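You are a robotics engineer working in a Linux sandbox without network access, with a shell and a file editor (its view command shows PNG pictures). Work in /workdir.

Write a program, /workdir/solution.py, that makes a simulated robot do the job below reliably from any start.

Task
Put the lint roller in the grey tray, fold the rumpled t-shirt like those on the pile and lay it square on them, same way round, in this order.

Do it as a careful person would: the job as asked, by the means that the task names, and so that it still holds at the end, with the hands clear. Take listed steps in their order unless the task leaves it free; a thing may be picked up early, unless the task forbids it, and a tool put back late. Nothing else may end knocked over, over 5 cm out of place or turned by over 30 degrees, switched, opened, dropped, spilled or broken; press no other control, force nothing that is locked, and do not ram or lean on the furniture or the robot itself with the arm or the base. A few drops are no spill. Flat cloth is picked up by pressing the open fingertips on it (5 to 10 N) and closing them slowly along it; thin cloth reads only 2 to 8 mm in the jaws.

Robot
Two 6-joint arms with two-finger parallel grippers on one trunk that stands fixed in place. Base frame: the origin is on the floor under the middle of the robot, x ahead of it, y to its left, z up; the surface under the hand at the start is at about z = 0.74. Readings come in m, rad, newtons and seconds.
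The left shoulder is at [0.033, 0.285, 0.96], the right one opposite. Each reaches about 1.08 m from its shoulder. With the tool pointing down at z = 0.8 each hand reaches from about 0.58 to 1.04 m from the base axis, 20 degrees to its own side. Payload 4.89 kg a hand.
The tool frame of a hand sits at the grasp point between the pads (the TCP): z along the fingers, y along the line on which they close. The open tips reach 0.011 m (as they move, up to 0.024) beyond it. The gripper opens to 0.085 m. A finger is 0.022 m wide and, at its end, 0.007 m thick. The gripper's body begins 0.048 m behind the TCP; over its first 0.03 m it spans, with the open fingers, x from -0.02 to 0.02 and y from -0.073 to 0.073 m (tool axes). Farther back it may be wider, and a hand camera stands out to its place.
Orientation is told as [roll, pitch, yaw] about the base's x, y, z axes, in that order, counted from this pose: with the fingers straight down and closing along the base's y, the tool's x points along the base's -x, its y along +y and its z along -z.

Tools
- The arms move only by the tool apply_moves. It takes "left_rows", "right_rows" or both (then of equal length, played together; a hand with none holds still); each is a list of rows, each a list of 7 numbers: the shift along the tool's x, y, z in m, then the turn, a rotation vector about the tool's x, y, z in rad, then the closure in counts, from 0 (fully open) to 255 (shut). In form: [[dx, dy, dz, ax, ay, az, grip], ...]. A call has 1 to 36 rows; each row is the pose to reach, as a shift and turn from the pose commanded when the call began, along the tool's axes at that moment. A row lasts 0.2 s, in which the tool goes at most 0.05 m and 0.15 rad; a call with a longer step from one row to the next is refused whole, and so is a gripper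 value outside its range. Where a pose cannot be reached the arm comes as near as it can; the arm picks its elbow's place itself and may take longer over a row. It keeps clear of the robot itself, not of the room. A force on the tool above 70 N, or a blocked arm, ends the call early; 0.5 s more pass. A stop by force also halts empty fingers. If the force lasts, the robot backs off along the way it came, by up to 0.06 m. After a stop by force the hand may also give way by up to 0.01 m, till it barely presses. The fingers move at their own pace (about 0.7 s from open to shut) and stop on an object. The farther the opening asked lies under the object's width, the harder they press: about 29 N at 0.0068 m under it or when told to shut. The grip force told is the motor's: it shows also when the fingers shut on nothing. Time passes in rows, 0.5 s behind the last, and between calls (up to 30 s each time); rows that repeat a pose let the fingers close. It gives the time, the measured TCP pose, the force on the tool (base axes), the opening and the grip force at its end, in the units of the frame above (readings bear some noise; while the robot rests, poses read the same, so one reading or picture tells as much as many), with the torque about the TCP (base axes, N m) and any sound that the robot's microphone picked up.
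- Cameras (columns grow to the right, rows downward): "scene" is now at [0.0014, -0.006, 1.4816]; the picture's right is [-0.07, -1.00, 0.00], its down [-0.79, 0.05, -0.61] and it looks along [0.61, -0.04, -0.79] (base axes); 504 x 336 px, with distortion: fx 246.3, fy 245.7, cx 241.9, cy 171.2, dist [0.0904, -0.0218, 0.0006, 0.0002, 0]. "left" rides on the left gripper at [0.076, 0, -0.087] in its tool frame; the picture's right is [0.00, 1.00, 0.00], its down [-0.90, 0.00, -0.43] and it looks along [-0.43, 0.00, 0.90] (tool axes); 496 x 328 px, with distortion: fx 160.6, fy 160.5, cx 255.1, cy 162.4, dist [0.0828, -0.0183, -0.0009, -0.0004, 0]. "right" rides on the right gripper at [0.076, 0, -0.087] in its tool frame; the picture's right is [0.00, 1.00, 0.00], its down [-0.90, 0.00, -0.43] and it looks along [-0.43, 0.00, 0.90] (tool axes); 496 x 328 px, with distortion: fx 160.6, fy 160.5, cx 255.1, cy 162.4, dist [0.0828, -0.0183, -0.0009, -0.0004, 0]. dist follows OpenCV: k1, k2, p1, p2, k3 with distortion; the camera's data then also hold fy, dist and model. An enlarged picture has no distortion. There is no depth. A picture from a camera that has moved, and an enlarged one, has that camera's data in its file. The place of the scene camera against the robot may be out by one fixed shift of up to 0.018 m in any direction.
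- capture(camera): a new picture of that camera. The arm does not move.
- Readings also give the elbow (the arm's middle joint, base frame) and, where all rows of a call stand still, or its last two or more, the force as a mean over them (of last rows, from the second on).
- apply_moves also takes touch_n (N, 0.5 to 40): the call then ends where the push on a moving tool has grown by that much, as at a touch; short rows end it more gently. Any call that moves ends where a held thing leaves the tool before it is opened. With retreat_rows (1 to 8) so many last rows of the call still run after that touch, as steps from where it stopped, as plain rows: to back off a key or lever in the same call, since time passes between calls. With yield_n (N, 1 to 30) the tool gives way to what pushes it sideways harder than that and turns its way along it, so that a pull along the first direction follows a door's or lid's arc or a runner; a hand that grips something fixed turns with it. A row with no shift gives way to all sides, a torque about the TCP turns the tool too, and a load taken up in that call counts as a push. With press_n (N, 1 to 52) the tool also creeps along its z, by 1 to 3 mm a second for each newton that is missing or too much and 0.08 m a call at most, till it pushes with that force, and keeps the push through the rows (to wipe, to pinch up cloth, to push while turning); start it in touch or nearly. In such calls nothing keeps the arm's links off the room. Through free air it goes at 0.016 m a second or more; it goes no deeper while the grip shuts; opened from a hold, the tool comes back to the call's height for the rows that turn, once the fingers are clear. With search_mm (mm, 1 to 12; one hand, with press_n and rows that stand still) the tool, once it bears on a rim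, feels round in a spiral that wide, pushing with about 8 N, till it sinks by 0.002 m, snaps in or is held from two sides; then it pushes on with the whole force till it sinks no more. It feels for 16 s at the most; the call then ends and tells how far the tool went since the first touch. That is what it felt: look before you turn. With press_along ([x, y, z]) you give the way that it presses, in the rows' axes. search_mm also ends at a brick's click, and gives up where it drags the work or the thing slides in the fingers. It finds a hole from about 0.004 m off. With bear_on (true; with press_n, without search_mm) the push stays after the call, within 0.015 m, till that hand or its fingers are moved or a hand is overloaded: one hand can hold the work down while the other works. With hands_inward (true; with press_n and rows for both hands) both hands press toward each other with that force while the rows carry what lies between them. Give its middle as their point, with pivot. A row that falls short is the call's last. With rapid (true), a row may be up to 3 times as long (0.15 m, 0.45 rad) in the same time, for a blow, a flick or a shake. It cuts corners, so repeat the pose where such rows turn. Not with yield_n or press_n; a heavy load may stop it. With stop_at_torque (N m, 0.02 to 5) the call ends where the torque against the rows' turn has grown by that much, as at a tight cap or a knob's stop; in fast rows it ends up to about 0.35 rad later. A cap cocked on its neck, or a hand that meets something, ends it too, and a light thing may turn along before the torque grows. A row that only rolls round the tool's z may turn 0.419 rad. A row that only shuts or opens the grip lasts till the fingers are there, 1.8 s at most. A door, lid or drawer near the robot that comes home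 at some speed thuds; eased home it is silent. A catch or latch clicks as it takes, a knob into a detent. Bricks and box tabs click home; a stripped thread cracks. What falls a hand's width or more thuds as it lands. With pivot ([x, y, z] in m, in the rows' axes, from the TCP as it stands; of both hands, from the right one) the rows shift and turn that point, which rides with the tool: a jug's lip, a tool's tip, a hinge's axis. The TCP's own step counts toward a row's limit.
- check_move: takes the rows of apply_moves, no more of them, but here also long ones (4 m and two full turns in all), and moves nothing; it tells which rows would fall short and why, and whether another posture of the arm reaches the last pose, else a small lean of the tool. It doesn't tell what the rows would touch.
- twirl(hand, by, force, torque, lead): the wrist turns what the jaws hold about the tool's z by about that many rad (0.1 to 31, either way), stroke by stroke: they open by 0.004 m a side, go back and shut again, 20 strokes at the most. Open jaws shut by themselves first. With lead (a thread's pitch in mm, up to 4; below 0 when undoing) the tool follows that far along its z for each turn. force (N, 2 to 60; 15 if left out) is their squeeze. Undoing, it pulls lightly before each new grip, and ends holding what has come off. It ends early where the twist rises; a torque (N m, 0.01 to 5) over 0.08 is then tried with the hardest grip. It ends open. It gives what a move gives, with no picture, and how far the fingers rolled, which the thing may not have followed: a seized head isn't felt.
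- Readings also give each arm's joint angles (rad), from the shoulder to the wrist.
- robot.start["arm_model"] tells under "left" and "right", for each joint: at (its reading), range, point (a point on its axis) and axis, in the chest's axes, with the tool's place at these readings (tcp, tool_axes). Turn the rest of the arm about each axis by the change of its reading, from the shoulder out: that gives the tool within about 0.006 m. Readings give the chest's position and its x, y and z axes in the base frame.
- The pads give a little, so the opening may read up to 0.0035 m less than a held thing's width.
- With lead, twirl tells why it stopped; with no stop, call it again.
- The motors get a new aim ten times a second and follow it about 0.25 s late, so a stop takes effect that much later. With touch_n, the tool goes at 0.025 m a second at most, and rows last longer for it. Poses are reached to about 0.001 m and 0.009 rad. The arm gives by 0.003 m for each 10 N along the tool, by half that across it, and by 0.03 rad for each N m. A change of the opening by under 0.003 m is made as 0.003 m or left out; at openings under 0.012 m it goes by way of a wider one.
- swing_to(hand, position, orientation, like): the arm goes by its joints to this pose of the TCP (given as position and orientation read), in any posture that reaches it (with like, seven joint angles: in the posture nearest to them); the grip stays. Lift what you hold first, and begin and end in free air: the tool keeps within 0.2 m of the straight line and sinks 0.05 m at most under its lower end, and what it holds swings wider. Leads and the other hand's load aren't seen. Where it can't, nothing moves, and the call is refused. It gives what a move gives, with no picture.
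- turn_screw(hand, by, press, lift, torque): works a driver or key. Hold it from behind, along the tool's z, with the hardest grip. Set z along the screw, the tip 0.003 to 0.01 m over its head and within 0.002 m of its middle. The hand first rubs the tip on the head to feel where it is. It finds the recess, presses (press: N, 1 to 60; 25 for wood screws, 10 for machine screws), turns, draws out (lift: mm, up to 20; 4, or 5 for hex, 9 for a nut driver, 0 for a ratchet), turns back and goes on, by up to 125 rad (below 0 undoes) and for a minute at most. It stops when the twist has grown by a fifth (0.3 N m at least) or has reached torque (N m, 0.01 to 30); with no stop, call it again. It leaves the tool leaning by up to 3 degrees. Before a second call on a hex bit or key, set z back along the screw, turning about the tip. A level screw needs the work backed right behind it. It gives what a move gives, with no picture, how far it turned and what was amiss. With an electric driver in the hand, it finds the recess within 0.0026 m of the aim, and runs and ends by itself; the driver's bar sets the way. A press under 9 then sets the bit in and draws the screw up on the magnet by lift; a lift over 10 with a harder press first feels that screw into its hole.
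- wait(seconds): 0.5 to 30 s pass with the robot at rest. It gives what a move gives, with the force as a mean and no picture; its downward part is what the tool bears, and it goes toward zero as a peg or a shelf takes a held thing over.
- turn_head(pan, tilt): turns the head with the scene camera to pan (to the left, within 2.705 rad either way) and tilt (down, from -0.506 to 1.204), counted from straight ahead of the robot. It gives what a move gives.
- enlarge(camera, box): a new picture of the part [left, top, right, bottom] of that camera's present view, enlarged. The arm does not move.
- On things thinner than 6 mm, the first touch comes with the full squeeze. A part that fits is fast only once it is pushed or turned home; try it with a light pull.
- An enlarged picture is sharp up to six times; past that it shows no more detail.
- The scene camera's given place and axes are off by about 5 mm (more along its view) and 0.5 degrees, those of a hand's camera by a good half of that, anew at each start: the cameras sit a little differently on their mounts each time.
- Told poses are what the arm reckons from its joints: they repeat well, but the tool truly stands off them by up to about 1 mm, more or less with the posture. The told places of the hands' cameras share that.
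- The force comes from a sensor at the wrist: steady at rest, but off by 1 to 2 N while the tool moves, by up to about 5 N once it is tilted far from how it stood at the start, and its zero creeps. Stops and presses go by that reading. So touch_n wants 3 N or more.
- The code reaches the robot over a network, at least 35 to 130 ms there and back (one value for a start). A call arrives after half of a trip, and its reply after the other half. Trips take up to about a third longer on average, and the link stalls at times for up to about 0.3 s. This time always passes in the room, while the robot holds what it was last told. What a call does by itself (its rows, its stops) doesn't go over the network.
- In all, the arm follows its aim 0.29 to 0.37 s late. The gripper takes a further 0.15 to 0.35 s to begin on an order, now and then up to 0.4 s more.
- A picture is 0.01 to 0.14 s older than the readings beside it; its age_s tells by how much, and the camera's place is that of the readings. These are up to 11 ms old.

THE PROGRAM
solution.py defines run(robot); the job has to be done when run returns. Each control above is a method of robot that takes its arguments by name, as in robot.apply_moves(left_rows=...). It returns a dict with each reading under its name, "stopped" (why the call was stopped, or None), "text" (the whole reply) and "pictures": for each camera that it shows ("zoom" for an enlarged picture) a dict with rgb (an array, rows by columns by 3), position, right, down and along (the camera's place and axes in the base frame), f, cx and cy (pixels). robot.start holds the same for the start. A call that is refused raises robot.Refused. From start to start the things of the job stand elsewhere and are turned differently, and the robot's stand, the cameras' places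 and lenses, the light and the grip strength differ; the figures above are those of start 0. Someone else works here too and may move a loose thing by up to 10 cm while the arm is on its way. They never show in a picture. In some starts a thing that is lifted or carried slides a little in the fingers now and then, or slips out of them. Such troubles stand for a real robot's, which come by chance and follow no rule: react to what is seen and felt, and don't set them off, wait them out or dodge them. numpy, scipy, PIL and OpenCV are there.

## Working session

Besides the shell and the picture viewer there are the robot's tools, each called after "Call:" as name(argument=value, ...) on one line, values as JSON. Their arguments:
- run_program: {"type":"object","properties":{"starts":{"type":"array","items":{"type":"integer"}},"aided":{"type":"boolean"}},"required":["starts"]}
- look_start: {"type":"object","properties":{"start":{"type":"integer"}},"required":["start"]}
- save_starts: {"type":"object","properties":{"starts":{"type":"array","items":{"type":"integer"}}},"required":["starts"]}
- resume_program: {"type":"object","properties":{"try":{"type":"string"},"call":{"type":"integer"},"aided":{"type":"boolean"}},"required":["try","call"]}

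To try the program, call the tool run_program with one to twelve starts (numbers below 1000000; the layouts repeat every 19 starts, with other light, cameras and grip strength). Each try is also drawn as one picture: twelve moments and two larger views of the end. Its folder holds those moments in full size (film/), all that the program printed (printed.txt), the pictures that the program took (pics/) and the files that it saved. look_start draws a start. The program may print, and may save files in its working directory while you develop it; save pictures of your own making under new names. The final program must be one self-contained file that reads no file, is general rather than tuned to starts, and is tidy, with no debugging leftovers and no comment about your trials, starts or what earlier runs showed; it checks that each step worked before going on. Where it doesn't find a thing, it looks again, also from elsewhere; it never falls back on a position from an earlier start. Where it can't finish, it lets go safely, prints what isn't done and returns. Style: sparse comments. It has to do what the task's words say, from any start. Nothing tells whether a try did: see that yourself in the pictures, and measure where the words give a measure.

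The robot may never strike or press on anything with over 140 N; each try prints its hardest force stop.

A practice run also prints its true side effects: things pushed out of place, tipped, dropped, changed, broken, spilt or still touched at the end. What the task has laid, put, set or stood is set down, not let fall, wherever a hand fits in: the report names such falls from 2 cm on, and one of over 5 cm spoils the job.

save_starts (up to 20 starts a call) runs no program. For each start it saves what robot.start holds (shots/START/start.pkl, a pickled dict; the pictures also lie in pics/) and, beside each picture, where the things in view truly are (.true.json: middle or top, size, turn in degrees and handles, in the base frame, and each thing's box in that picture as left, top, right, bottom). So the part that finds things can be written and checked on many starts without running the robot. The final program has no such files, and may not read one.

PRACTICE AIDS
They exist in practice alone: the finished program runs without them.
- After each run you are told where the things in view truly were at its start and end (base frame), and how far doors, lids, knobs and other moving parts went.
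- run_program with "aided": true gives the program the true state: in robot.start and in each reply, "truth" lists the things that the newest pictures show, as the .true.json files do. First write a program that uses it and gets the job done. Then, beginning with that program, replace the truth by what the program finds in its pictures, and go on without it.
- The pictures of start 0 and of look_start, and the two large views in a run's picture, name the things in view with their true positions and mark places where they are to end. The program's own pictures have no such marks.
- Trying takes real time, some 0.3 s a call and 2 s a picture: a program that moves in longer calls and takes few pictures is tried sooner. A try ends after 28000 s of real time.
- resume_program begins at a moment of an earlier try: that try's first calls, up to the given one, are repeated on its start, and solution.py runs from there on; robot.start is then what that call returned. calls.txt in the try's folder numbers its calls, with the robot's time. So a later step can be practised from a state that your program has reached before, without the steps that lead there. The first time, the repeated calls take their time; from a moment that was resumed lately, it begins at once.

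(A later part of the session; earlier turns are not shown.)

```bash
cd /workdir && cat src/d_find.py
```

```text
WOOD_TINT, CLOTH_TINT = -0.31, 0.26


def colour_cast(pictures):
    """How far a camera's tints are off, judged by the wooden top."""
    values = np.concatenate([tint(p['rgb'])[~p['hidden'] & (p['rgb'].max(2) > 70)] for p in pictures])
    values = values[values < -0.2]
    if len(values) < 2000:
        return 0.0
    counts, edges = np.histogram(values, np.arange(-0.5, -0.245, 0.005))
    return float(edges[np.argmax(ndimage.gaussian_filter1d(np.float32(counts), 3))] - WOOD_TINT)


class Map:
    """One or more pictures laid on a level plane; each cell is taken from the steepest view of it."""

    def __init__(self, grid, pictures, z):
        self.grid, self.z = grid, z
        self.rgb = np.zeros(grid.shape + (3,), np.uint8)
        self.tint = np.zeros(grid.shape, np.float32)
        best = np.full(grid.shape, np.inf, np.float32)
        for picture in pictures:
            rgb, seen = grid.view(picture, z)
            x, y, height = picture['position'] - at((0, 0), z)
            cost = np.float32(np.hypot(grid.xy[..., 0] - x, grid.xy[..., 1] - y) / height + picture['doubt'])
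            take = seen & (cost < best)
            best[take] = cost[take]
            self.rgb[take] = rgb[take]
            self.tint[take] = (tint(rgb) - picture['cast'])[take]
        self.seen = np.isfinite(best)
        self.wood = self.seen & (self.tint < -0.225)
        self.blue = self.seen & (self.tint > 0.12)

    def cloth(self, within=True):
        """Blue parts out to their true edges, with prints and dark folds filled in."""
        grid = self.grid
        core = grid.morph(self.blue & within, cv2.MORPH_OPEN, 0.004)
        mask = grid.morph(core, cv2.MORPH_DILATE, 0.008) & self.seen & (self.tint > -0.06) & within
        return ndimage.binary_fill_holes(mask)


class Box:
    """A rectangle on a plane; its length runs along the heading yaw."""

    def __init__(self, centre, length, width, yaw):
        self.centre, self.length, self.width, self.yaw = np.array(centre, float), length, width, yaw

    @classmethod
    def around(cls, points):
        centre, (a, b), angle = cv2.minAreaRect(np.float32(points))
        yaw = np.radians(angle) + (0 if a >= b else np.pi / 2)
        return cls(centre, max(a, b), min(a, b), wrap(yaw, np.pi))

    def place(self, ahead, left):
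        return self.centre + ahead * along(self.yaw) + left * across(along(self.yaw))

    def local(self, points):
        return (np.asarray(points) - self.centre) @ np.array([along(self.yaw), across(along(self.yaw))]).T

    def corners(self, margin=0.0):
        a, b = self.length / 2 + margin, self.width / 2 + margin
        return np.array([self.place(a, b), self.place(a, -b), self.place(-a, -b), self.place(-a, b)])


def find_table(top):
    """Near, far, right and left bounds of the wooden top."""
    grid = top.grid
    parts = grid.blobs(grid.morph(top.wood, cv2.MORPH_OPEN, 0.012), 0.03)
    if not parts:
        return None
    wood = np.any(parts, 0)
    rows = np.flatnonzero(wood.sum(1) * grid.cell > 0.3)
    columns = np.flatnonzero(wood.sum(0) * grid.cell > 0.15)
    if not len(rows) or not len(columns):
        return None
    (near, right), (far, left) = grid.places([[columns[0], rows[0]], [columns[-1], rows[-1]]])
    return near, far, right, left


def grey_things(top, table):
    grid = top.grid
    cloth = grid.morph(top.cloth(), cv2.MORPH_DILATE, 0.006)
    mask = top.seen & (top.tint > -0.17) & ~cloth & table
    return grid.blobs(ndimage.binary_fill_holes(grid.morph(mask, cv2.MORPH_OPEN, 0.005)), 0.003)


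def whole(top, mask):
    """Nothing of the thing can be hidden or out of the picture."""
    return bool(top.seen[top.grid.morph(mask, cv2.MORPH_DILATE, 0.008)].all())


def find_tray(top, table):
    for mask in grey_things(top, table):
        box = Box.around(top.grid.outline(mask))
        if 0.24 < box.length < 0.4 and 0.09 < box.width < 0.2 and whole(top, mask):
            return box
    return None


def find_roller(top, table):
    """A box whose heading points from the handle to the roll."""
    grid = top.grid
    for mask in grey_things(top, table):
        points = grid.xy[mask].astype(float)
        middle = points.mean(0)
        axis = np.linalg.svd(points - middle, full_matrices=False)[2][0]
        for _ in range(2):
            s = (points - middle) @ axis
            low, high = s.min(), s.max()
            ends = [points[abs(s - low - part * (high - low)) < 0.02] for part in (0.2, 0.75)]
            if min(map(len, ends)) == 0:
                break
            if len(ends[0]) > len(ends[1]):
                axis = -axis
        else:
            handle, roll = (end.mean(0) for end in ends)
            width = len(ends[1]) * grid.cell ** 2 / 0.04
            if 0.17 < high - low < 0.28 and 0.035 < width < 0.08 and whole(top, mask):
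                axis = unit(roll - handle)
                s = (points - handle) @ axis
                return Box(handle + axis * (s.min() + s.max()) / 2, np.ptp(s), width, heading(axis))
    return None


def fit_box(points, yaw):
    """The rectangle that the middle parts of an outline's four sides follow."""
    box = Box.around(points)
    if abs(wrap(box.yaw - yaw, np.pi)) > np.pi / 4:
        box = Box(box.centre, box.width, box.length, box.yaw + np.pi / 2)
    box.yaw = yaw + wrap(box.yaw - yaw, np.pi)
    for _ in range(3):
        a, b = box.local(points).T
        sides = [(a, b, abs(b) < 0.42 * box.width, 1), (b, a, abs(a) < 0.42 * box.length, -1)]
        edges, turns = [], []
        for depth, run, middle, sense in sides:
            for sign in (1, -1):
                on = middle & (sign * depth > 0)
                if on.sum() < 10:
                    return box
                edges.append(np.mean(depth[on]))
                turns.append((-sense * np.polyfit(run[on], depth[on], 1)[0], np.ptp(run[on]) ** 3))
        turn = np.average([t for t, _ in turns], weights=[w for _, w in turns])
        box = Box(box.place((edges[0] + edges[1]) / 2, (edges[2] + edges[3]) / 2),
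                  edges[0] - edges[1], edges[2] - edges[3], box.yaw + turn)
    return box


def agreed_cloth(grid, pictures, z, within):
    """Cloth is where every picture that shows a place shows cloth there; this undoes most parallax."""
    tops = [Map(grid, [picture], z) for picture in pictures]
    cloth = [top.cloth(within) for top in tops]
    return np.any(cloth, 0) & ~np.any([top.seen & ~c for top, c in zip(tops, cloth)], 0)


def find_pile(grid, cloth):
    """The piece of cloth with the squarest outline."""
    found = []
    for mask in grid.blobs(cloth, 0.06):
        box = Box.around(grid.outline(mask))
        found.append((grid.area(mask) / (box.length * box.width), mask))
    if not found:
        return None
    fullness, mask = max(found, key=lambda item: item[0])
    return mask if fullness > 0.8 else None


def find_roll(top, within):
    """The roller's white roll alone, for where it lies on something else."""
    grid = top.grid
    neutral = top.seen & (abs(top.tint) < 0.14) & within
    if grid.area(neutral) < 0.003:
        return None
    light = top.rgb.min(2)
    peak = np.percentile(light[neutral], 100 * (1 - 0.001 / grid.area(neutral)))
    for part in (0.72, 0.78, 0.84, 0.9):
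        for mask in grid.blobs(grid.morph(neutral & (light > part * peak), cv2.MORPH_OPEN, 0.011), 0.0025):
            box = Box.around(grid.outline(mask))
            if 0.085 < box.length < 0.135 and 0.03 < box.width < 0.068:
                return box
    return None


# The shirt seen from the middle between its collar's tips: places as (ahead, left).
SHIRT_LENGTH, SHIRT_WIDTH = 0.66, 0.49
TOP_EDGE = np.array([(-0.017, 0.0), (-0.013, 0.04), (0.0, 0.072), (-0.015, 0.095), (-0.029, 0.13), (-0.07, 0.21), (-0.16, 0.36)])
CUFF_END = (-0.274, 0.283)
PRINT_AT, PRINT_AREA = np.array([(-0.19, 0.03)]), 0.007


def top_edge(left):
    return np.interp(np.abs(left), TOP_EDGE[:, 1], TOP_EDGE[:, 0])


def top_part(start, end):
    left = np.linspace(start, end, 45)
    return np.stack([top_edge(left), left], 1)


class Shirt:
    """What a map shows of the loose shirt."""

    def __init__(self, top, mask, sure=None):
        self.grid, self.mask, self.sure = top.grid, mask, mask if sure is None else sure
        self.whole, self.miss, self.collar_left = whole(top, mask), np.inf, 0.0
        self.outline = self.grid.outline(mask)
        self.points = self.grid.xy[mask].astype(float)
        self.centre = self.points.mean(0)
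        self.depth = self.grid.cell * np.where(mask, ndimage.distance_transform_edt(mask) - 0.5,
                                               0.5 - ndimage.distance_transform_edt(~mask))
        letters = (self.depth > 0.012) & top.seen & (top.tint < 0.1)
        letters &= top.rgb[..., 0] > 1.6 * np.median(top.rgb[..., 0][mask])
        self.print_area = self.grid.area(letters)
        self.printed = self.print_area > 0.002
        self.print_at = self.grid.xy[letters].mean(0) if self.printed else None

    def inside(self, points):
        """How far within the outline these places lie."""
        cells = (np.asarray(points) - self.grid.low) / self.grid.cell
        return ndimage.map_coordinates(self.depth, np.moveaxis(cells, -1, 0), order=1, mode='nearest')

    def fit(self, shape, yaws):
        """Lay a piece of the shirt's edge, given as (ahead, left), along the outline at about one of these headings.

        Returns the shirt's frame and how far the edge misses the outline; a misplaced print counts as a miss too."""
        def places(points, centre, yaw):
            ahead = np.stack([np.cos(yaw), np.sin(yaw)], -1)[..., None, :]
            return centre[..., None, :] + points[:, :1] * ahead + points[:, 1:] * ahead[..., ::-1] * (-1, 1)

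        def doubt(centre, yaw):
            if not self.printed:
                return 0.0
            off = np.linalg.norm(places(PRINT_AT, centre, yaw)[..., 0, :] - self.print_at, axis=-1)
            return 0.06 * np.maximum(off - 0.035 - 0.15 * max(1 - self.print_area / PRINT_AREA, 0), 0)

        def refined(seed):
            fit = optimize.least_squares(lambda pose: self.inside(places(shape, pose[:2], pose[2])), seed,
                                         loss='soft_l1', f_scale=0.003, x_scale=(1, 1, 8), max_nfev=25)
            return Box(fit.x[:2], 0, 0, wrap(fit.x[2])), np.sqrt(np.mean(fit.fun ** 2)) + doubt(fit.x[:2], fit.x[2])
        yaw = np.tile(yaws, (len(self.outline[::2]), 1))
        centre = self.outline[::2, None] - places(shape, np.zeros(2), yaw)[..., len(shape) // 2, :]
        rough = np.mean(abs(self.inside(places(shape, centre, yaw))), -1) + doubt(centre, yaw)
        seeds = sorted(map(tuple, np.argwhere(rough == ndimage.minimum_filter(rough, (7, 5)))), key=rough.__getitem__)
        return min((refined([*centre[seed], yaw[seed]]) for seed in seeds[:6]), key=lambda found: found[1])

    def collar(self):
        """The shirt's frame, by the collar or else by the shoulder and sleeve on the robot's side; None if neither shows."""
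        frame, miss = self.fit(top_part(-0.14, 0.14), np.arange(-np.pi, np.pi, 0.08))
        shoulder = np.vstack([top_part(0.03, 0.34), np.linspace(TOP_EDGE[-1], CUFF_END, 9)[1:-2]])
        for side in (1, -1) if miss > 0.003 else ():
            other, other_miss = self.fit(shoulder * (1, side), side * np.arange(0.9, 2.8, 0.06))
            if other_miss < miss:
                frame, miss = other if norm(other.centre - frame.centre) > 0.03 else frame, other_miss
        self.miss = miss
        return frame if miss < (0.0085 if self.print_area > 0.7 * PRINT_AREA else 0.004) else None

    def cover(self, frame, near):
        """The part of the spread-out body that the cloth fills, as far as that lies beyond the table's near edge."""
        places = np.array([frame.place(ahead, left) for ahead in np.linspace(-0.09, 0.02 - SHIRT_LENGTH, 20)
                           for left in np.linspace(-0.47, 0.47, 16) * SHIRT_WIDTH])
        seen = places[:, 0] > near + 0.01
        return float(np.mean(self.inside(places[seen]) > 0)) if seen.mean() > 0.6 else 0.0

    def edge(self, start, way):
        """Where a line from a place within leaves the cloth."""
        steps = np.arange(0, 0.7, 0.001)
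        out = np.flatnonzero(self.inside(start + steps[:, None] * way) < 0)
        return start + steps[out[0] if len(out) else -1] * way

    def back_edge(self, collar):
        """The collar's frame set square to the edge opposite, how far off that is, and how uneven."""
        lefts = np.linspace(-0.13, 0.13, 14)
        aheads = collar.local([self.edge(collar.place(-0.15, left), -along(collar.yaw)) for left in lefts])[:, 0]
        slope, ahead = np.polyfit(lefts, aheads, 1)
        return Box(collar.centre, 0, 0, collar.yaw - np.arctan(slope)), -ahead, np.std(aheads - slope * lefts)

    def folded(self, yaw):
        """The box of a folded shirt that lies about along that heading, out to the collar's tips; else None."""
        box = fit_box(self.outline, yaw)
        collar, miss = self.fit(top_part(-0.1, 0.1), box.yaw + np.array([-0.08, 0, 0.08, np.pi - 0.08, np.pi, np.pi + 0.08]))
        if miss > 0.008 or not 0.2 < box.width < 0.4 or abs(wrap(box.yaw - collar.yaw, np.pi)) > 0.35:
            return None
        box.yaw = collar.yaw + wrap(box.yaw - collar.yaw, np.pi)
        (front, self.collar_left), back = box.local(collar.centre), -box.length / 2
        return Box(box.place((front + back) / 2, 0), front - back, box.width, box.yaw)

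    def sides(self, box, stations):
        """How far the cloth reaches to the left and to the right of the box's axis at these places along it."""
        left = across(along(box.yaw))
        return np.array([[box.local(self.edge(box.place(ahead, 0), way * left))[1] for ahead in stations] for way in (1, -1)])

    def proud(self, box):
        """How far the cloth sticks out of that box."""
        return float((abs(box.local(self.outline)) - (box.length / 2, box.width / 2)).max())

    def sharpest_tip(self, free):
        """The end of the cloth that stands out most, those toward the robot and well within the free part first."""
        outline, body = self.grid.outline(self.sure), self.grid.morph(self.sure, cv2.MORPH_OPEN, 0.03)
        cells = tuple(np.int32(np.round((outline - self.grid.low) / self.grid.cell)).T)
        beyond = self.grid.cell * ndimage.distance_transform_edt(~body)[cells] if body.any() else 0
        room = np.minimum(self.grid.cell * ndimage.distance_transform_edt(free)[cells], 0.04)
        offset = outline - self.centre
        return outline[np.argmax(free[cells] + beyond + 3 * room + 0.15 * np.linalg.norm(offset, axis=1) - 0.15 * offset[:, 0])]

    def near_corner(self, collar):
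        """The hem's corner on the robot's side."""
        ahead, left = collar.local(self.outline).T
        return self.outline[np.argmax(np.sign(np.sin(collar.yaw)) * left - ahead)]

    def inward(self, tip):
        return unit(self.points[np.linalg.norm(self.points - tip, axis=1) < 0.05].mean(0) - tip)
```

```bash
cd /workdir && cat src/e_job.py
```

```text
# ---------------------------------------------------------------- the table and its rigid things

ROLL, BALANCE, ROLL_MIDDLE = 0.0255, 0.035, 0.055
TRAY_FLOOR, TRAY_RIM = 0.004, 0.028
DRIFT = 0.3


class Bench:
    """Looking at the table; moving the roller, the tray and the pile."""

    def __init__(self, robot):
        self.robot = robot
        self.hands = Hands(robot)
        self.go = self.hands.go
        self.z = 0.74
        self.cast = {}
        self.roller_yaw = 0.0
        self.dice = np.random.default_rng(0)
        self.first = [self.label(camera, robot.start['pictures'][camera]) for camera in HANDS + ('scene',)]

    def label(self, camera, picture):
        picture = dict(picture, rgb=np.ascontiguousarray(picture['rgb'], np.uint8),
                       position=np.array(picture['position'], float), doubt=float(camera == 'scene'))
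        picture['hidden'] = robot_mask(picture, self.hands)
        if camera not in self.cast:
            self.cast[camera] = colour_cast([picture])
        picture['cast'] = self.cast[camera]
        return picture

    def picture(self, camera):
        return self.label(camera, self.robot.capture(camera=camera)['pictures'][camera])

    def enlarged(self, camera, picture, points):
        """A sharper picture of the part of the view that holds these points."""
        height, width = picture['rgb'].shape[:2]
        uv = project(picture, points)
        low = np.clip(uv.min(0) - 3, 0, (width - 30, height - 20))
        high = np.clip(uv.max(0) + 3, low + (30, 20), (width, height))
        reply = self.robot.enlarge(camera=camera, box=[int(v) for v in (*low, *high)])
        return self.label(camera, reply['pictures']['zoom'])

    def over(self, h, xy, height):
        """A goal from which the hand's camera has that place in the clear part of its view."""
        arm = self.hands.arm[h]
        x, y = max(xy[0], 0.36), xy[1]
        for _ in range(40):
            for lean in np.arange(0, 0.36, 0.05):
                p = np.array([x - 0.9 * height * np.tan(lean), y, self.z + height])
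                if arm.reaches(p, tool(0, lean), 0.025):
                    return Goal(p, tool(0, lean), OPEN)
            x, y = (x, y) + 0.02 * unit(arm.base[:2] - (x, y))
        raise Trouble(f'the {h} hand cannot look at {np.round(xy, 2)}')

    def rest(self, h):
        """A place out of the other hand's way."""
        y = max(self.table[3] - 0.1, 0.45) if h == 'left' else min(self.table[2] + 0.15, -0.45)
        return self.over(h, (0.45, y), 0.4)

    def on_table(self, grid, margin=0.012):
        near, far, right, left = self.table
        return grid.fill([(near + margin, right + margin), (far - margin, right + margin),
                          (far - margin, left - margin), (near + margin, left - margin)])

    def survey(self):
        room = Grid((0.1, -1.3), (1.5, 1.3), 0.006)
        self.table = find_table(Map(room, self.first, self.z))
        for pan in (0.0, 0.6, -0.6):
            if self.table is None:
                self.robot.turn_head(pan=pan, tilt=0.85)
                self.table = find_table(Map(room, [self.picture('scene')], self.z))
        if self.table is None:
            raise Trouble('the table is not in sight')
        near, far, right, left = self.table
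        for shift in (0.0, 0.1, -0.08):
            self.go(Leg(left=self.over('left', (near + 0.24 + shift, left - 0.3), 0.44),
                        right=self.over('right', (near + 0.3 + shift, right + 0.33), 0.46), pace=FAST))
            self.cast = {'scene': self.cast['scene']}
            pictures = [self.picture(h) for h in HANDS]
            seen = find_table(Map(room, pictures, self.z))
            if seen is None:
                continue
            self.table = (seen[0], far, seen[2], seen[3])
            self.grid = Grid((seen[0] - 0.15, seen[2] - 0.03), (far, seen[3] + 0.03), 0.003)
            top = Map(self.grid, pictures, self.z + 0.03)
            table = self.on_table(self.grid)
            self.tray, pile = find_tray(top, table), find_pile(self.grid, top.cloth(table))
            save('survey', top.rgb) #D
            if self.tray is not None and pile is not None:
                self.pile = Box.around(self.grid.outline(pile))
                return
        raise Trouble('the tray or the pile is not in sight')

    def feel_pile(self):
        """The pile's height, by a light touch."""
        hands, spot, opening = self.hands, self.pile.place(-0.1, 0), 0.04
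        self.go(Leg(right=Goal(at(spot, self.z + 0.16), tool(), opening), pace=FAST),
                Leg(right=Goal(at(spot, self.z + 0.1))))
        if not self.go(Leg(right=Goal(at(spot, self.z + 0.03)), pace=0.0025), touch_n=4):
            raise Trouble('the pile was not felt')
        p, R = hands.pose('right')
        self.pile_z = p[2] - fingertip_depth(R, opening)
        self.go(Leg(right=Goal(at(spot, self.z + 0.2)), pace=FAST))

    def see_pile(self, z, views, bound=np.inf):
        """The cloth at the pile's place and right of that bound, on the plane at height z; views are (ahead, left, height)."""
        pile, pictures = self.pile, []
        for ahead, left, height in views:
            self.go(Leg(right=self.over('right', pile.place(ahead, left), height), pace=FAST))
            pictures.append(self.enlarged('right', self.picture('right'), [at(c, z) for c in pile.corners(0.11)]))
        grid = Grid(pile.centre - 0.35, pile.centre + 0.35, 0.002)
        top = Map(grid, pictures, z)
        save('pile', top.rgb) #D
        within = grid.fill(pile.corners(0.11)) & self.on_table(grid, -0.02) & (grid.xy[..., 1] < bound - 0.016)
        mask = find_pile(grid, agreed_cloth(grid, pictures, z, within))
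        return Shirt(top, mask) if mask is not None and whole(top, mask) else None

    def measure_pile(self, z, bound=np.inf):
        """Find the outline of the pile's top, which is at about that height."""
        for view in ((0.01, 0, 0.42), (-0.04, 0.12, 0.5), (0.07, -0.06, 0.5)):
            seen = self.see_pile(z - 0.004, [view], bound)
            box = seen and seen.folded(self.pile.yaw)
            if box is not None:
                self.pile = box
                note('pile', box.centre, box.length, box.width, np.degrees(box.yaw), z, seen.printed and box.local(seen.print_at), 1e4 * seen.print_area, true_pile()) #D
                return seen
        raise Trouble('the pile is not in sight')

    def pushing_pose(self, ends, yaw, way):
        """Orientation, opening and height with which both fingers push the lowest shirt between these places."""
        arm = self.hands.arm['right']
        for tilt in np.arange(0, 0.61, 0.03):
            R = rotation(-tilt * at(across(along(yaw)), 0)) @ tool(yaw + way * np.pi / 2)
            opening = min(OPEN, 0.01 / max(np.sin(tilt), 0.01))
            z = self.z + 0.003 + fingertip_depth(R, opening)
            if all(arm.reaches(at(xy, z + dz), R) for xy in ends for dz in (0, 0.06)):
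                return R, opening, z
        raise Trouble('the side of the pile is out of reach')

    def push_pile(self, goal, z, bound=np.inf):
        """Push the pile sideways toward that box with the flats of the fingers, then look at it."""
        pile = self.pile
        yaw = pile.yaw + np.clip(wrap(goal.yaw - pile.yaw), -0.2, 0.2)
        ahead = along(yaw)
        sideways = (goal.centre - pile.centre) @ across(ahead)
        way, distance = np.sign(sideways), abs(sideways)
        normal = way * across(ahead)
        drift = np.clip((goal.centre - pile.centre) @ ahead / distance, -DRIFT, DRIFT)
        contact = pile.place(0.008 - 0.4 * drift * pile.width, -way * pile.width / 2)
        path = normal + drift * ahead
        begin = contact - 0.045 * normal
        R, opening, level = self.pushing_pose([begin, contact + distance * path], yaw, way)
        if R[2, 2] > -0.999:
            distance = min(distance, 0.1)
        end = contact + distance * path - 0.014 * normal
        note('push', distance, drift, np.arccos(-R[2, 2]), opening) #D
        self.go(Leg(left=self.rest('left'), right=Goal(at(begin, level + 0.14), R, opening), pace=FAST),
                Leg(right=Goal(at(begin, level + 0.05))))
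        touched = self.go(Leg(right=Goal(at(begin, level))), touch_n=6)
        if self.hands.p['right'][2] > level + 0.006:
            end = begin
        else:
            level += 0.002 * touched
            self.go(Leg(right=Goal(at(contact - 0.014 * normal, level)), pace=0.012), Leg(right=Goal(at(end, level)), pace=0.018))
            self.pile = Box(pile.centre + distance * path, pile.length, pile.width, yaw)
        self.go(Leg(right=Goal(at(end - 0.03 * normal, level + 0.01))), Leg(right=Goal(at(end - 0.04 * normal, level + 0.15))))
        self.measure_pile(z, bound)

    def bring_pile(self, goal, z):
        """A push drifts only so far lengthwise, so a lengthwise error is taken out in a zigzag."""
        for _ in range(8):
            ahead, left = goal.local(self.pile.centre)
            if abs(left) < 0.018 and abs(ahead) < 0.03:
                return
            zigzag = abs(ahead) > 0.025 + DRIFT * abs(left) and left < 0.03
            self.push_pile(Box(goal.place(ahead / 2, 0.12), 0, 0, goal.yaw) if zigzag else goal, z)
        if norm(self.pile.centre - goal.centre) > 0.04:
            raise Trouble('the pile does not come to its place')

    def search(self, finder, z, near):
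        """Look for a thing from where the hands are, then from other places."""
        x, y = near
        for offset in (None, (0.0, 0.42), (0.1, 0.5), (-0.1, 0.36), (0.22, 0.45)):
            if offset is not None:
                middle = np.clip(y, self.table[2] + 0.4, self.table[3] - 0.3)
                self.go(Leg({h: self.over(h, (x + offset[0], middle + 0.22 * SIDE[h]), offset[1]) for h in HANDS}, FAST))
            pictures = [self.picture(h) for h in HANDS]
            pictures.sort(key=lambda picture: norm(picture['position'][:2] - near))
            for views in ([pictures[0]], [pictures[1]], pictures):
                found = finder(Map(self.grid, views, z), self.on_table(self.grid, 0.004))
                if found is not None:
                    return found
        return None

    def see_tray(self):
        """Look at the tray from above. Returns the roller if that lies in it or on it."""
        self.go(Leg(left=self.over('left', self.tray.place(0.01, 0), 0.32), pace=FAST))
        top = Map(self.grid, [self.picture('left')], self.z + TRAY_RIM)
        save('tray', top.rgb) #D
        tray = find_tray(top, self.on_table(self.grid, 0.004)) or self.search(find_tray, self.z + TRAY_RIM, self.tray.centre)
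        roll = find_roll(top, self.grid.fill((tray or self.tray).corners(0.08)))
        if tray is None and roll is None:
            raise Trouble('the tray is not in sight')
        if tray is not None and (roll is None or tray.length < self.tray.length + 0.015):
            self.tray = tray
        note('tray', tray and (tray.centre, tray.length, tray.width, np.degrees(tray.yaw)), roll and (roll.centre, roll.length, roll.width, np.degrees(roll.yaw))) #D
        return roll and self.with_handle(roll, top)

    def with_handle(self, roll, top):
        """The whole roller of a roll: its handle lies on the side with no wood or cloth, else as it last lay."""
        def grey(yaw):
            handle = Box(roll.centre - 0.11 * along(yaw), 0.08, 0.016, yaw)
            cells = top.grid.fill(handle.corners()) & top.seen
            return np.mean(abs(top.tint[cells]) < 0.14) if cells.any() else 0.5
        yaw = self.roller_yaw + wrap(roll.yaw - self.roller_yaw, np.pi)
        if grey(yaw + np.pi) > grey(yaw) + 0.3:
            yaw += np.pi
        return Box(roll.centre - ROLL_MIDDLE * along(yaw), 0.216, roll.width, yaw)

    def in_tray(self, roller):
        ends = self.tray.local([roller.place(way * roller.length / 2, 0) for way in (1, -1)])
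        return bool(np.all(abs(ends) < (self.tray.length / 2 - 0.004, self.tray.width / 2 - 0.015)))

    def roller_anywhere(self, top, table):
        roller = find_roller(top, table)
        roll = None if roller else find_roll(top, table)
        return roller or (roll and self.with_handle(roll, top))

    def roller_plan(self, roller):
        """The hand, grip and laying pose with the least lean."""
        grip = at(roller.place(BALANCE, 0), self.z + ROLL + 0.002)
        options = []
        for h, arm in self.hands.arm.items():
            for lean, flip, ahead in itertools.product(np.arange(-0.6, 0.61, 0.05), (0, np.pi), (0, np.pi)):
                yaw, turn = wrap(roller.yaw + flip), wrap(self.tray.yaw + ahead - roller.yaw)
                if abs(yaw) > 2.2 or abs(yaw + turn) > 2.9:
                    continue
                spot = at(self.tray.centre + BALANCE * along(roller.yaw + turn), grip[2] + TRAY_FLOOR)
                options.append((abs(lean) + 0.2 * abs(turn) + 0.1 * abs(yaw), h, tool(yaw, lean), spot, tool(yaw + turn, lean), turn))
        for _, h, R, spot, laid, turn in sorted(options, key=lambda option: option[0]):
            if all(self.hands.arm[h].reaches(p + dz * UP, pose) for p, pose in ((grip, R), (spot, laid)) for dz in (0, 0.12)):
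                return h, grip, R, spot, laid, roller.yaw + turn
        raise Trouble('the lint roller is out of reach')

    def carry_roller(self, roller):
        """One try at taking the roller and laying it in the tray."""
        hands = self.hands
        h, grip, R, spot, laid, yaw = self.roller_plan(roller)
        opening = 0.068 if norm(roller.centre - self.tray.centre) < 0.15 else OPEN
        self.roller_yaw = roller.yaw
        self.go(Leg({h: Goal(grip + 0.16 * UP, R, opening), OTHER[h]: self.rest(OTHER[h])}, FAST))
        try:
            self.go(Leg({h: Goal(grip + 0.06 * UP)}))
            top = Map(self.grid, [self.picture(h)], self.z + ROLL)
            roll = self.grid.fill(Box(roller.place(ROLL_MIDDLE, 0), 0.085, 0.03, roller.yaw).corners()) & top.seen
            if roll.any() and np.mean(abs(top.tint[roll]) < 0.14) < 0.7:
                raise Trouble('the lint roller is no longer there')
            self.go(Leg({h: Goal(grip)}, 0.005), touch_n=6)
            self.go(Leg({h: Goal(opening=SHUT)}))
            note('roller gap', hands.gap(h), hands.p[h]) #D
            if abs(hands.gap(h) - 2 * ROLL) > 0.008:
                raise Trouble('the fingers are not on the roll')
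            above = self.z + 0.15
            self.go(Leg({h: Goal(at(grip, above))}, 0.03), Leg({h: Goal(at(spot, above), laid)}), Leg({h: Goal(spot + 0.035 * UP)}, 0.03))
            self.roller_yaw = yaw
            self.go(Leg({h: Goal(spot - 0.003 * UP)}, 0.004), touch_n=4)
        finally:
            self.go(Leg({h: Goal(opening=0.066)}), Leg({h: Goal(at(hands.p[h], self.z + 0.2))}))
        if h == 'right':
            self.go(Leg(right=self.rest(h), pace=FAST))

    def stow_roller(self):
        roller = self.see_tray()
        near = (self.tray.centre + 2 * self.pile.centre) / 3
        for _ in range(7):
            if roller is not None and self.in_tray(roller):
                return
            roller = roller or self.search(self.roller_anywhere, self.z + ROLL, near)
            if roller is None:
                raise Trouble('the lint roller is not in sight')
            note('roller', roller.centre, np.degrees(roller.yaw)) #D
            near = roller.centre
            try:
                self.carry_roller(roller)
            except Trouble as trouble:
                print('Trying the lint roller again:', trouble)
                note('TROUBLE', trouble) #D
                self.go(Leg(right=self.over('right', (near[0], min(near[1], self.tray.centre[1] - 0.4)), 0.42),
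                            left=self.rest('left'), pace=FAST))
            roller = self.see_tray()
        if roller is None or not self.in_tray(roller):
            raise Trouble('the lint roller is not in the tray')

    def slide_tray(self, goal):
        """Take the tray by its left wall, beside the roller's handle, and slide it to that place."""
        hands = self.hands
        for _ in range(3):
            shift = goal - self.tray.centre
            if norm(shift) < 0.025:
                return
            grip = at(self.tray.place(-0.03 * np.cos(self.roller_yaw - self.tray.yaw), self.tray.width / 2 - 0.004), self.z + 0.036)
            R = self.hands.arm['left'].lean_to_reach(grip + at(shift, 0), tool(self.tray.yaw), 0.5)
            if R is None:
                break
            self.go(Leg(left=Goal(grip + 0.09 * UP, R, 0.03), pace=FAST), Leg(left=Goal(grip + 0.025 * UP)))
            if not self.go(Leg(left=Goal(grip), pace=0.005), touch_n=6):
                self.go(Leg(left=Goal(opening=SHUT)))
                note('tray gap', hands.gap('left')) #D
                if 0.0015 < hands.gap('left') < 0.01:
                    self.go(Leg(left=Goal(grip + at(shift, 0)), pace=0.02))
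                    self.tray.centre = self.tray.centre + shift
            self.go(Leg(left=Goal(opening=0.025)), Leg(left=Goal(hands.p['left'] + 0.12 * UP)))
            self.see_tray()
        if norm(goal - self.tray.centre) > 0.04:
            raise Trouble('the tray does not slide to its place')
```

```bash
cd /workdir && cat src/b_motion.py; cat dev/harness.py; cat dev/story.py; cat dev/t33.py
```

```text
# ---------------------------------------------------------------- motion

class Goal:
    """Where a hand is to go; what is None stays. R leans by itself where the reach needs it."""

    def __init__(self, p=None, R=None, opening=None):
        self.p = None if p is None else np.array(p, float)
        self.R, self.opening = R, opening


class Leg:
    """One straight stretch for one or both hands; pace is the longest step of a row."""

    def __init__(self, goals=None, pace=0.048, rows=1, **hands):
        self.goals, self.pace, self.rows = dict(goals or {}, **hands), pace, rows


FAST = 0.13
FREE_AIR = 0.85
LINK_RADII = (0.1, 0.07, 0.065, 0.056, 0.056, 0.056)
MARGINS = (0.008, 0.02, 0.035, 0.05, 0.07)


class Hands:
    def __init__(self, robot):
        self.robot = robot
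        self.now = robot.start
        self.arm = {h: Arm(h, robot.start) for h in HANDS}
        self.p, self.R, self.opening = {}, {}, {}
        for h in HANDS:
            self.sync(h)
            self.opening[h] = OPEN if self.gap(h) > 0.02 else SHUT
        self.wanted = dict(self.R)

    def pose(self, h):
        turn = Rotation.from_euler('xyz', self.now[h + '_orientation']).as_matrix()
        return np.array(self.now[h + '_position'], float), turn @ DOWNWARD

    def sync(self, h):
        self.p[h], self.R[h] = self.pose(h)

    def gap(self, h):
        return self.now[h + '_opening']

    def squeeze(self, h):
        return self.now[h + '_finger_force']

    def force(self, h):
        return np.array(self.now[h + '_force'], float)

    def holds(self, h):
        return self.squeeze(h) > 1.5 and self.gap(h) > 0.0012

    def clearance(self, poses):
        """The least room between the two arms at these poses."""
        balls = []
        for h in HANDS:
            found = self.arm[h].solve(*poses[h])
            if found is None:
                return -1.0
            balls.append(np.linspace(found[1][:-1], found[1][1:], 10, axis=1).reshape(-1, 3))
        radii = np.repeat(LINK_RADII, 10)
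        return float((np.linalg.norm(balls[0][:, None] - balls[1], axis=2) - radii[:, None] - radii).min())

    def posture(self, wanted, fixed, margin=MARGINS[0]):
        """Poses that lean from those wanted just as far as the reach and the margin to the other arm need."""
        poses = dict(fixed)
        for h, (p, R) in wanted.items():
            poses[h] = (p, self.arm[h].lean_to_reach(p, R))
            if poses[h][1] is None:
                raise Trouble(f'the {h} hand cannot reach {np.round(p, 2)}')
        room = self.clearance(poses)
        for _ in range(16):
            if room >= margin or not wanted:
                break
            tries = [{**poses, h: (poses[h][0], rotation(lean * at(along(way), 0)) @ poses[h][1])}
                     for h in wanted for way in np.arange(8) * np.pi / 4 for lean in (0.08, 0.3)[:1 + (room < -0.04)]]
            best = max(tries, key=self.clearance)
            if self.clearance(best) <= room:
                break
            poses, room = best, self.clearance(best)
        return poses

    def plan(self, legs, margin):
        """Rows as absolute poses for each hand, and the orientations wanted at the end."""
        moving = [h for h in HANDS if any(h in leg.goals for leg in legs)]
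        poses = {h: (self.p[h], self.R[h]) for h in HANDS}
        wanted, opening = dict(self.wanted), dict(self.opening)
        rows = {h: [] for h in moving}
        for leg in legs:
            goals = {h: leg.goals.get(h, Goal()) for h in moving}
            shift = {h: np.zeros(3) if goal.p is None else goal.p - poses[h][0] for h, goal in goals.items()}
            turn = {h: np.zeros(3) if goal.R is None else rotvec(wanted[h].T @ goal.R) for h, goal in goals.items()}
            widen = {h: 0 if goal.opening is None else goal.opening - opening[h] for h, goal in goals.items()}
            active = [h for h in moving if norm(shift[h]) + norm(turn[h]) > 1e-6]
            piece = 0.048 * (8 if margin == MARGINS[0] else 3)
            pieces = max(1, int(np.ceil(max(norm(shift[h]) for h in moving) / piece)))
            for _ in range(pieces):
                for h in active:
                    wanted[h] = wanted[h] @ rotation(turn[h] / pieces)
                to = self.posture({h: (poses[h][0] + shift[h] / pieces, wanted[h]) for h in active}, poses, margin)
                turns = {h: rotvec(poses[h][1].T @ to[h][1]) for h in moving}
                turn_pace = 0.14 if leg.pace <= 0.05 else 0.3
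                count = max([leg.rows] + [int(np.ceil(max(norm(shift[h]) / pieces / leg.pace,
                                                           norm(turns[h]) / turn_pace))) for h in moving])
                for h in moving:
                    p, R = poses[h]
                    rows[h] += [(p + u * shift[h] / pieces, R @ rotation(u * turns[h]),
                                 opening[h] + u * widen[h] / pieces) for u in np.arange(1, count + 1) / count]
                    opening[h] += widen[h] / pieces
                poses = to
        return rows, wanted

    def relative(self, rows):
        """Absolute poses as the arguments of a call."""
        return {h + '_rows': [[*map(float, self.R[h].T @ (p - self.p[h])), *map(float, rotvec(self.R[h].T @ R)),
                               float(np.clip(255 * (1 - opening / OPEN), 0, 255))] for p, R, opening in poses]
                for h, poses in rows.items()}

    def arms_meet(self, rows):
        """Where the arms come close on these rows, the robot is asked."""
        count = len(next(iter(rows.values())))
        room = [self.clearance({h: rows[h][i][:2] if h in rows else (self.p[h], self.R[h]) for h in HANDS}) for i in range(count)]
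        if min(room) > 0.06:
            return False
        asked = np.sort(np.argsort(room)[:36])
        try:
            reply = self.robot.check_move(**self.relative({h: [poses[i] for i in asked] for h, poses in rows.items()}))
        except self.robot.Refused:
            return min(room) < 0
        note('check', min(room), reply['text'][:150]) #D
        return 'other arm' in reply['text']

    def go(self, *legs, **options):
        """Play the legs. Returns True where a touch that was asked for ended them."""
        for margin in MARGINS:
            rows, wanted = self.plan(legs, margin)
            if not self.arms_meet(rows):
                break
        else:
            raise Trouble('the arms would meet')
        if any(leg.pace > 0.05 for leg in legs):
            options['rapid'] = True
        for first in range(0, len(next(iter(rows.values()))), 36):
            batch = {h: poses[first:first + 36] for h, poses in rows.items()}
            try:
                self.now = self.robot.apply_moves(**self.relative(batch), **options)
            except self.robot.Refused as refusal:
                raise Trouble(f'a move was refused: {refusal}')
            short = 'out of reach' in self.now['text']
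            for h, poses in batch.items():
                self.p[h], self.R[h], self.opening[h] = poses[-1]
                self.wanted[h] = wanted[h]
                off = norm(self.pose(h)[0] - self.p[h])
                if self.now['stopped'] or short or (off > 0.002 and self.p[h][2] > FREE_AIR):
                    self.sync(h)
                    short = short and (off > 0.01 or len(batch) > 1)
            if self.now['stopped'] and 'touch_n' in options and 'as was asked' in self.now['stopped']:
                return True
            if self.now['stopped'] or short:
                raise Trouble(self.now['stopped'] or 'a move fell short')
        return False
import time as _time, pickle as _pickle, traceback as _tb
_T0 = _time.time()
_LOG = open('log.txt', 'a')
_STATE = {'n': 0, 'truth': None}
def _fmt(v):
    if isinstance(v, (float, np.floating)): return '%.4g' % v if abs(v) > 10 else '%.3f' % v
    if isinstance(v, (np.ndarray, tuple, list)): return '[' + ' '.join(_fmt(x) for x in v) + ']'
    if isinstance(v, dict): return '{' + ', '.join(f'{k}:{_fmt(x)}' for k, x in v.items()) + '}'
    return str(v)
def note(*a): _LOG.write('# ' + ' '.join(_fmt(x) for x in a) + '\n'); _LOG.flush()
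def save(name, im, flip=True):
    im = np.dstack([np.uint8(im) * 255] * 3) if im.ndim == 2 else im
    cv2.imwrite('d%03d_%s.png' % (_STATE['n'], name), np.ascontiguousarray(im[::-1, ::-1, ::-1] if flip else im[:, :, ::-1]))
def true_shirt(): return _STATE['truth']
def true_pile(): return _STATE.get('pile')
def keep(name, obj): _pickle.dump(obj, open('k%03d_%s.pkl' % (_STATE['n'], name), 'wb'))
class Proxy:
    def __init__(s, robot):
        s._r = robot; s.start = robot.start; s.Refused = robot.Refused; s._f = open('replies.pkl', 'ab'); s._old = []
        if robot.start['clock'] > 0:
            import glob, os, re
            number = re.search(r'start(\d+)', os.getcwd()).group(1)
            for d in sorted(glob.glob('/workdir/runs/%s_start%s' % (globals().get('RESUME', '*'), number))):
                if os.path.abspath(d) == os.getcwd(): continue
                old = []
                with open(d + '/replies.pkl', 'rb') as f:
                    while True:
                        try: old.append(_pickle.load(f))
                        except Exception: break
                hit = [int(l.split()[0]) for l in open(d + '/calls.txt') if l[:1].isdigit() and abs(float(l.split()[1]) - robot.start['clock']) < 0.051]
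                if hit: s._old = old[:hit[-1] + 1]; break
            note('resumed', d, len(s._old) - 1, robot.start['clock'])
            s.start = s._replayed()
        else: s._store('start', {}, robot.start)
    def _replayed(s):
        r = s._old.pop(0); _pickle.dump(r, s._f); s._f.flush(); _STATE['n'] = r[0]; o = dict(r[3])
        for t in o.get('truth') or []:
            if t['name'] == 'blue work t-shirt': _STATE['truth'] = t
        o['pictures'] = {c: dict(p, rgb=cv2.imdecode(p['rgb'], 1)) for c, p in o['pictures'].items()}
        return o
    def skip(s, hands):
        while s._old:
            o = s._replayed()
            if 'left_position' in o: hands.now = o
        for h in HANDS:
            hands.sync(h); hands.wanted[h] = hands.R[h]; hands.opening[h] = hands.gap(h) if hands.gap(h) > 0.015 else SHUT
    def _store(s, name, kw, o):
        if o.get('truth'): _STATE['pile'] = [(t['centre'], t['yaw']) for t in o['truth'] if t['name'].startswith('folded')]
        for t in o.get('truth') or []:
            if t['name'] == 'blue work t-shirt': _STATE['truth'] = t
        d = dict(o)
        d['pictures'] = {c: dict(p, rgb=cv2.imencode('.png', np.asarray(p['rgb'], np.uint8), [cv2.IMWRITE_PNG_COMPRESSION, 1])[1]) for c, p in (o.get('pictures') or {}).items()}
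        _pickle.dump((_STATE['n'], name, kw, d), s._f); s._f.flush()
    def __getattr__(s, name):
        f = getattr(s._r, name)
        def call(**kw):
            if s._old:
                if s._old[0][1] != name: raise RuntimeError('replay differs at %d: %s for %s' % (s._old[0][0], name, s._old[0][1]))
                return s._replayed()
            _STATE['n'] += 1
            try: o = f(**kw)
            except Exception as e:
                note('REFUSED', name, e); raise
            s._store(name, kw, o)
            if 'left_position' in o:
                rows = len(kw.get('left_rows') or kw.get('right_rows') or [])
                _LOG.write('%d %s%s r%.0f t%.1f %s %s\n' % (_STATE['n'], name[:5], rows, _time.time() - _T0, o['clock'], ' '.join('%s%s F%s o%.1f' % (h[0].upper(), _fmt(o[h + '_position']), _fmt([str(x) for x in o[h + '_force']]), 1000 * o[h + '_opening']) for h in HANDS if h + '_rows' in kw), (o['stopped'] or '')[:100]))
                for l in o['text'].split('\n'):
                    if (':' not in l[:26] and 'allow a turn' not in l and not l.startswith('stopped')) or 'sound' in l: _LOG.write('   !! ' + l[:200] + '\n')
                _LOG.flush()
            return o
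        return call
_run = run
def run(robot):
    try: _run(Proxy(robot))
    except Exception:
        note('CRASH', _tb.format_exc())
    note('end real', _time.time() - _T0, 'cpu', _time.process_time())
import sys,re,glob
for s in sys.argv[2:]:
    d=glob.glob(f'/workdir/runs/{sys.argv[1]}_start{s}')[0]; t=r=0; out=[]; last=None; n=0
    for l in open(d+'/log.txt'):
        m=re.match(r'(\d+) \w+ r(\d+) t([\d.]+)',l)
        if m: n,r,t=int(m[1]),int(m[2]),float(m[3]); continue
        w=l.split()
        if len(w)<2 or w[0]!='#': continue
        if w[1]=='taut': last=w; continue
        if last: out.append('taut%s/%s'%(last[2],last[3][:3])); last=None
        if w[1]=='state': out.append('\n  [%d t%.0f r%d] %s'%(n,t,r,' '.join(w[2:])))
        if w[1]=='pinch': out.append('p'+''.join('%s%.1f/%.0f'%(h[0].upper(),float(g),float(f)) for h,g,f in re.findall(r'(left|right):\[\[[^\]]*\] \S+ \S+ (\S+) (\S+)',l)))
        if w[1] in('TROUBLE','OUT'): out.append('!!'+' '.join(w[2:])[:50])
        if w[1] in('turn','halve','laid','goal'): out.append(w[1].upper())
    print('==',s,' '.join(out),'\n  end t%.0f r%d'%(t,r))
"""trail pictures with grip and the width that followed"""
exec(open('/workdir/dev/lib.py').read())
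import re
ims=[]
for d in sys.argv[2:]:
    num=int(d.split('start')[1]); tx,ty=truth(num%19)['grey tray']['centre'][:2]; n=0; cur=None; items=[]
    for l in open(d+'/log.txt'):
        m=re.match(r'(\d+) \w+ r',l)
        if m: n=int(m[1])
        if l.startswith('# hang'): cur=dict(n=n+2,grip=None,w=None,st=''); items.append(cur)
        if cur and l.startswith('# pinch') and cur['grip'] is None:
            cur['grip']=[float(x) for x in re.findall(r'-?\d+\.\d+',l)[:2]]; cur['h']=l[9]
        if cur and l.startswith('# taut'): cur['w']=l.split()[2]
        if cur and l.startswith('# state'): cur['st']='X' if 'None' in l or '0.000]' in l else 'OK'; cur=None
    P={p[0]:p for p in pics_of(d,{i['n'] for i in items})}
    for i in items:
        if i['n'] not in P or i['grip'] is None: continue
        c=np.array(i['grip']); s=1 if i['h']=='l' else -1
        g=Grid(c-(.2,.2+.1*s),c+(.2,.2-.1*s),.0016); im=show(Map(g,[P[i['n']][2]],.746).rgb)
        cv2.circle(im,tuple(np.int32(np.array(g.shape[::-1])-1-g.pixels(c))),4,(0,0,255),-1)
        cv2.putText(im,'%d/%d %s %s %s'%(num,i['n'],i['h'],i['w'],i['st']),(2,14),0,.5,(0,255,255),1); ims.append(im)
k=int(sys.argv[1]); print(len(ims)); mont(ims[32*k:32*k+32],'v/m.png',8,245,245)
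```

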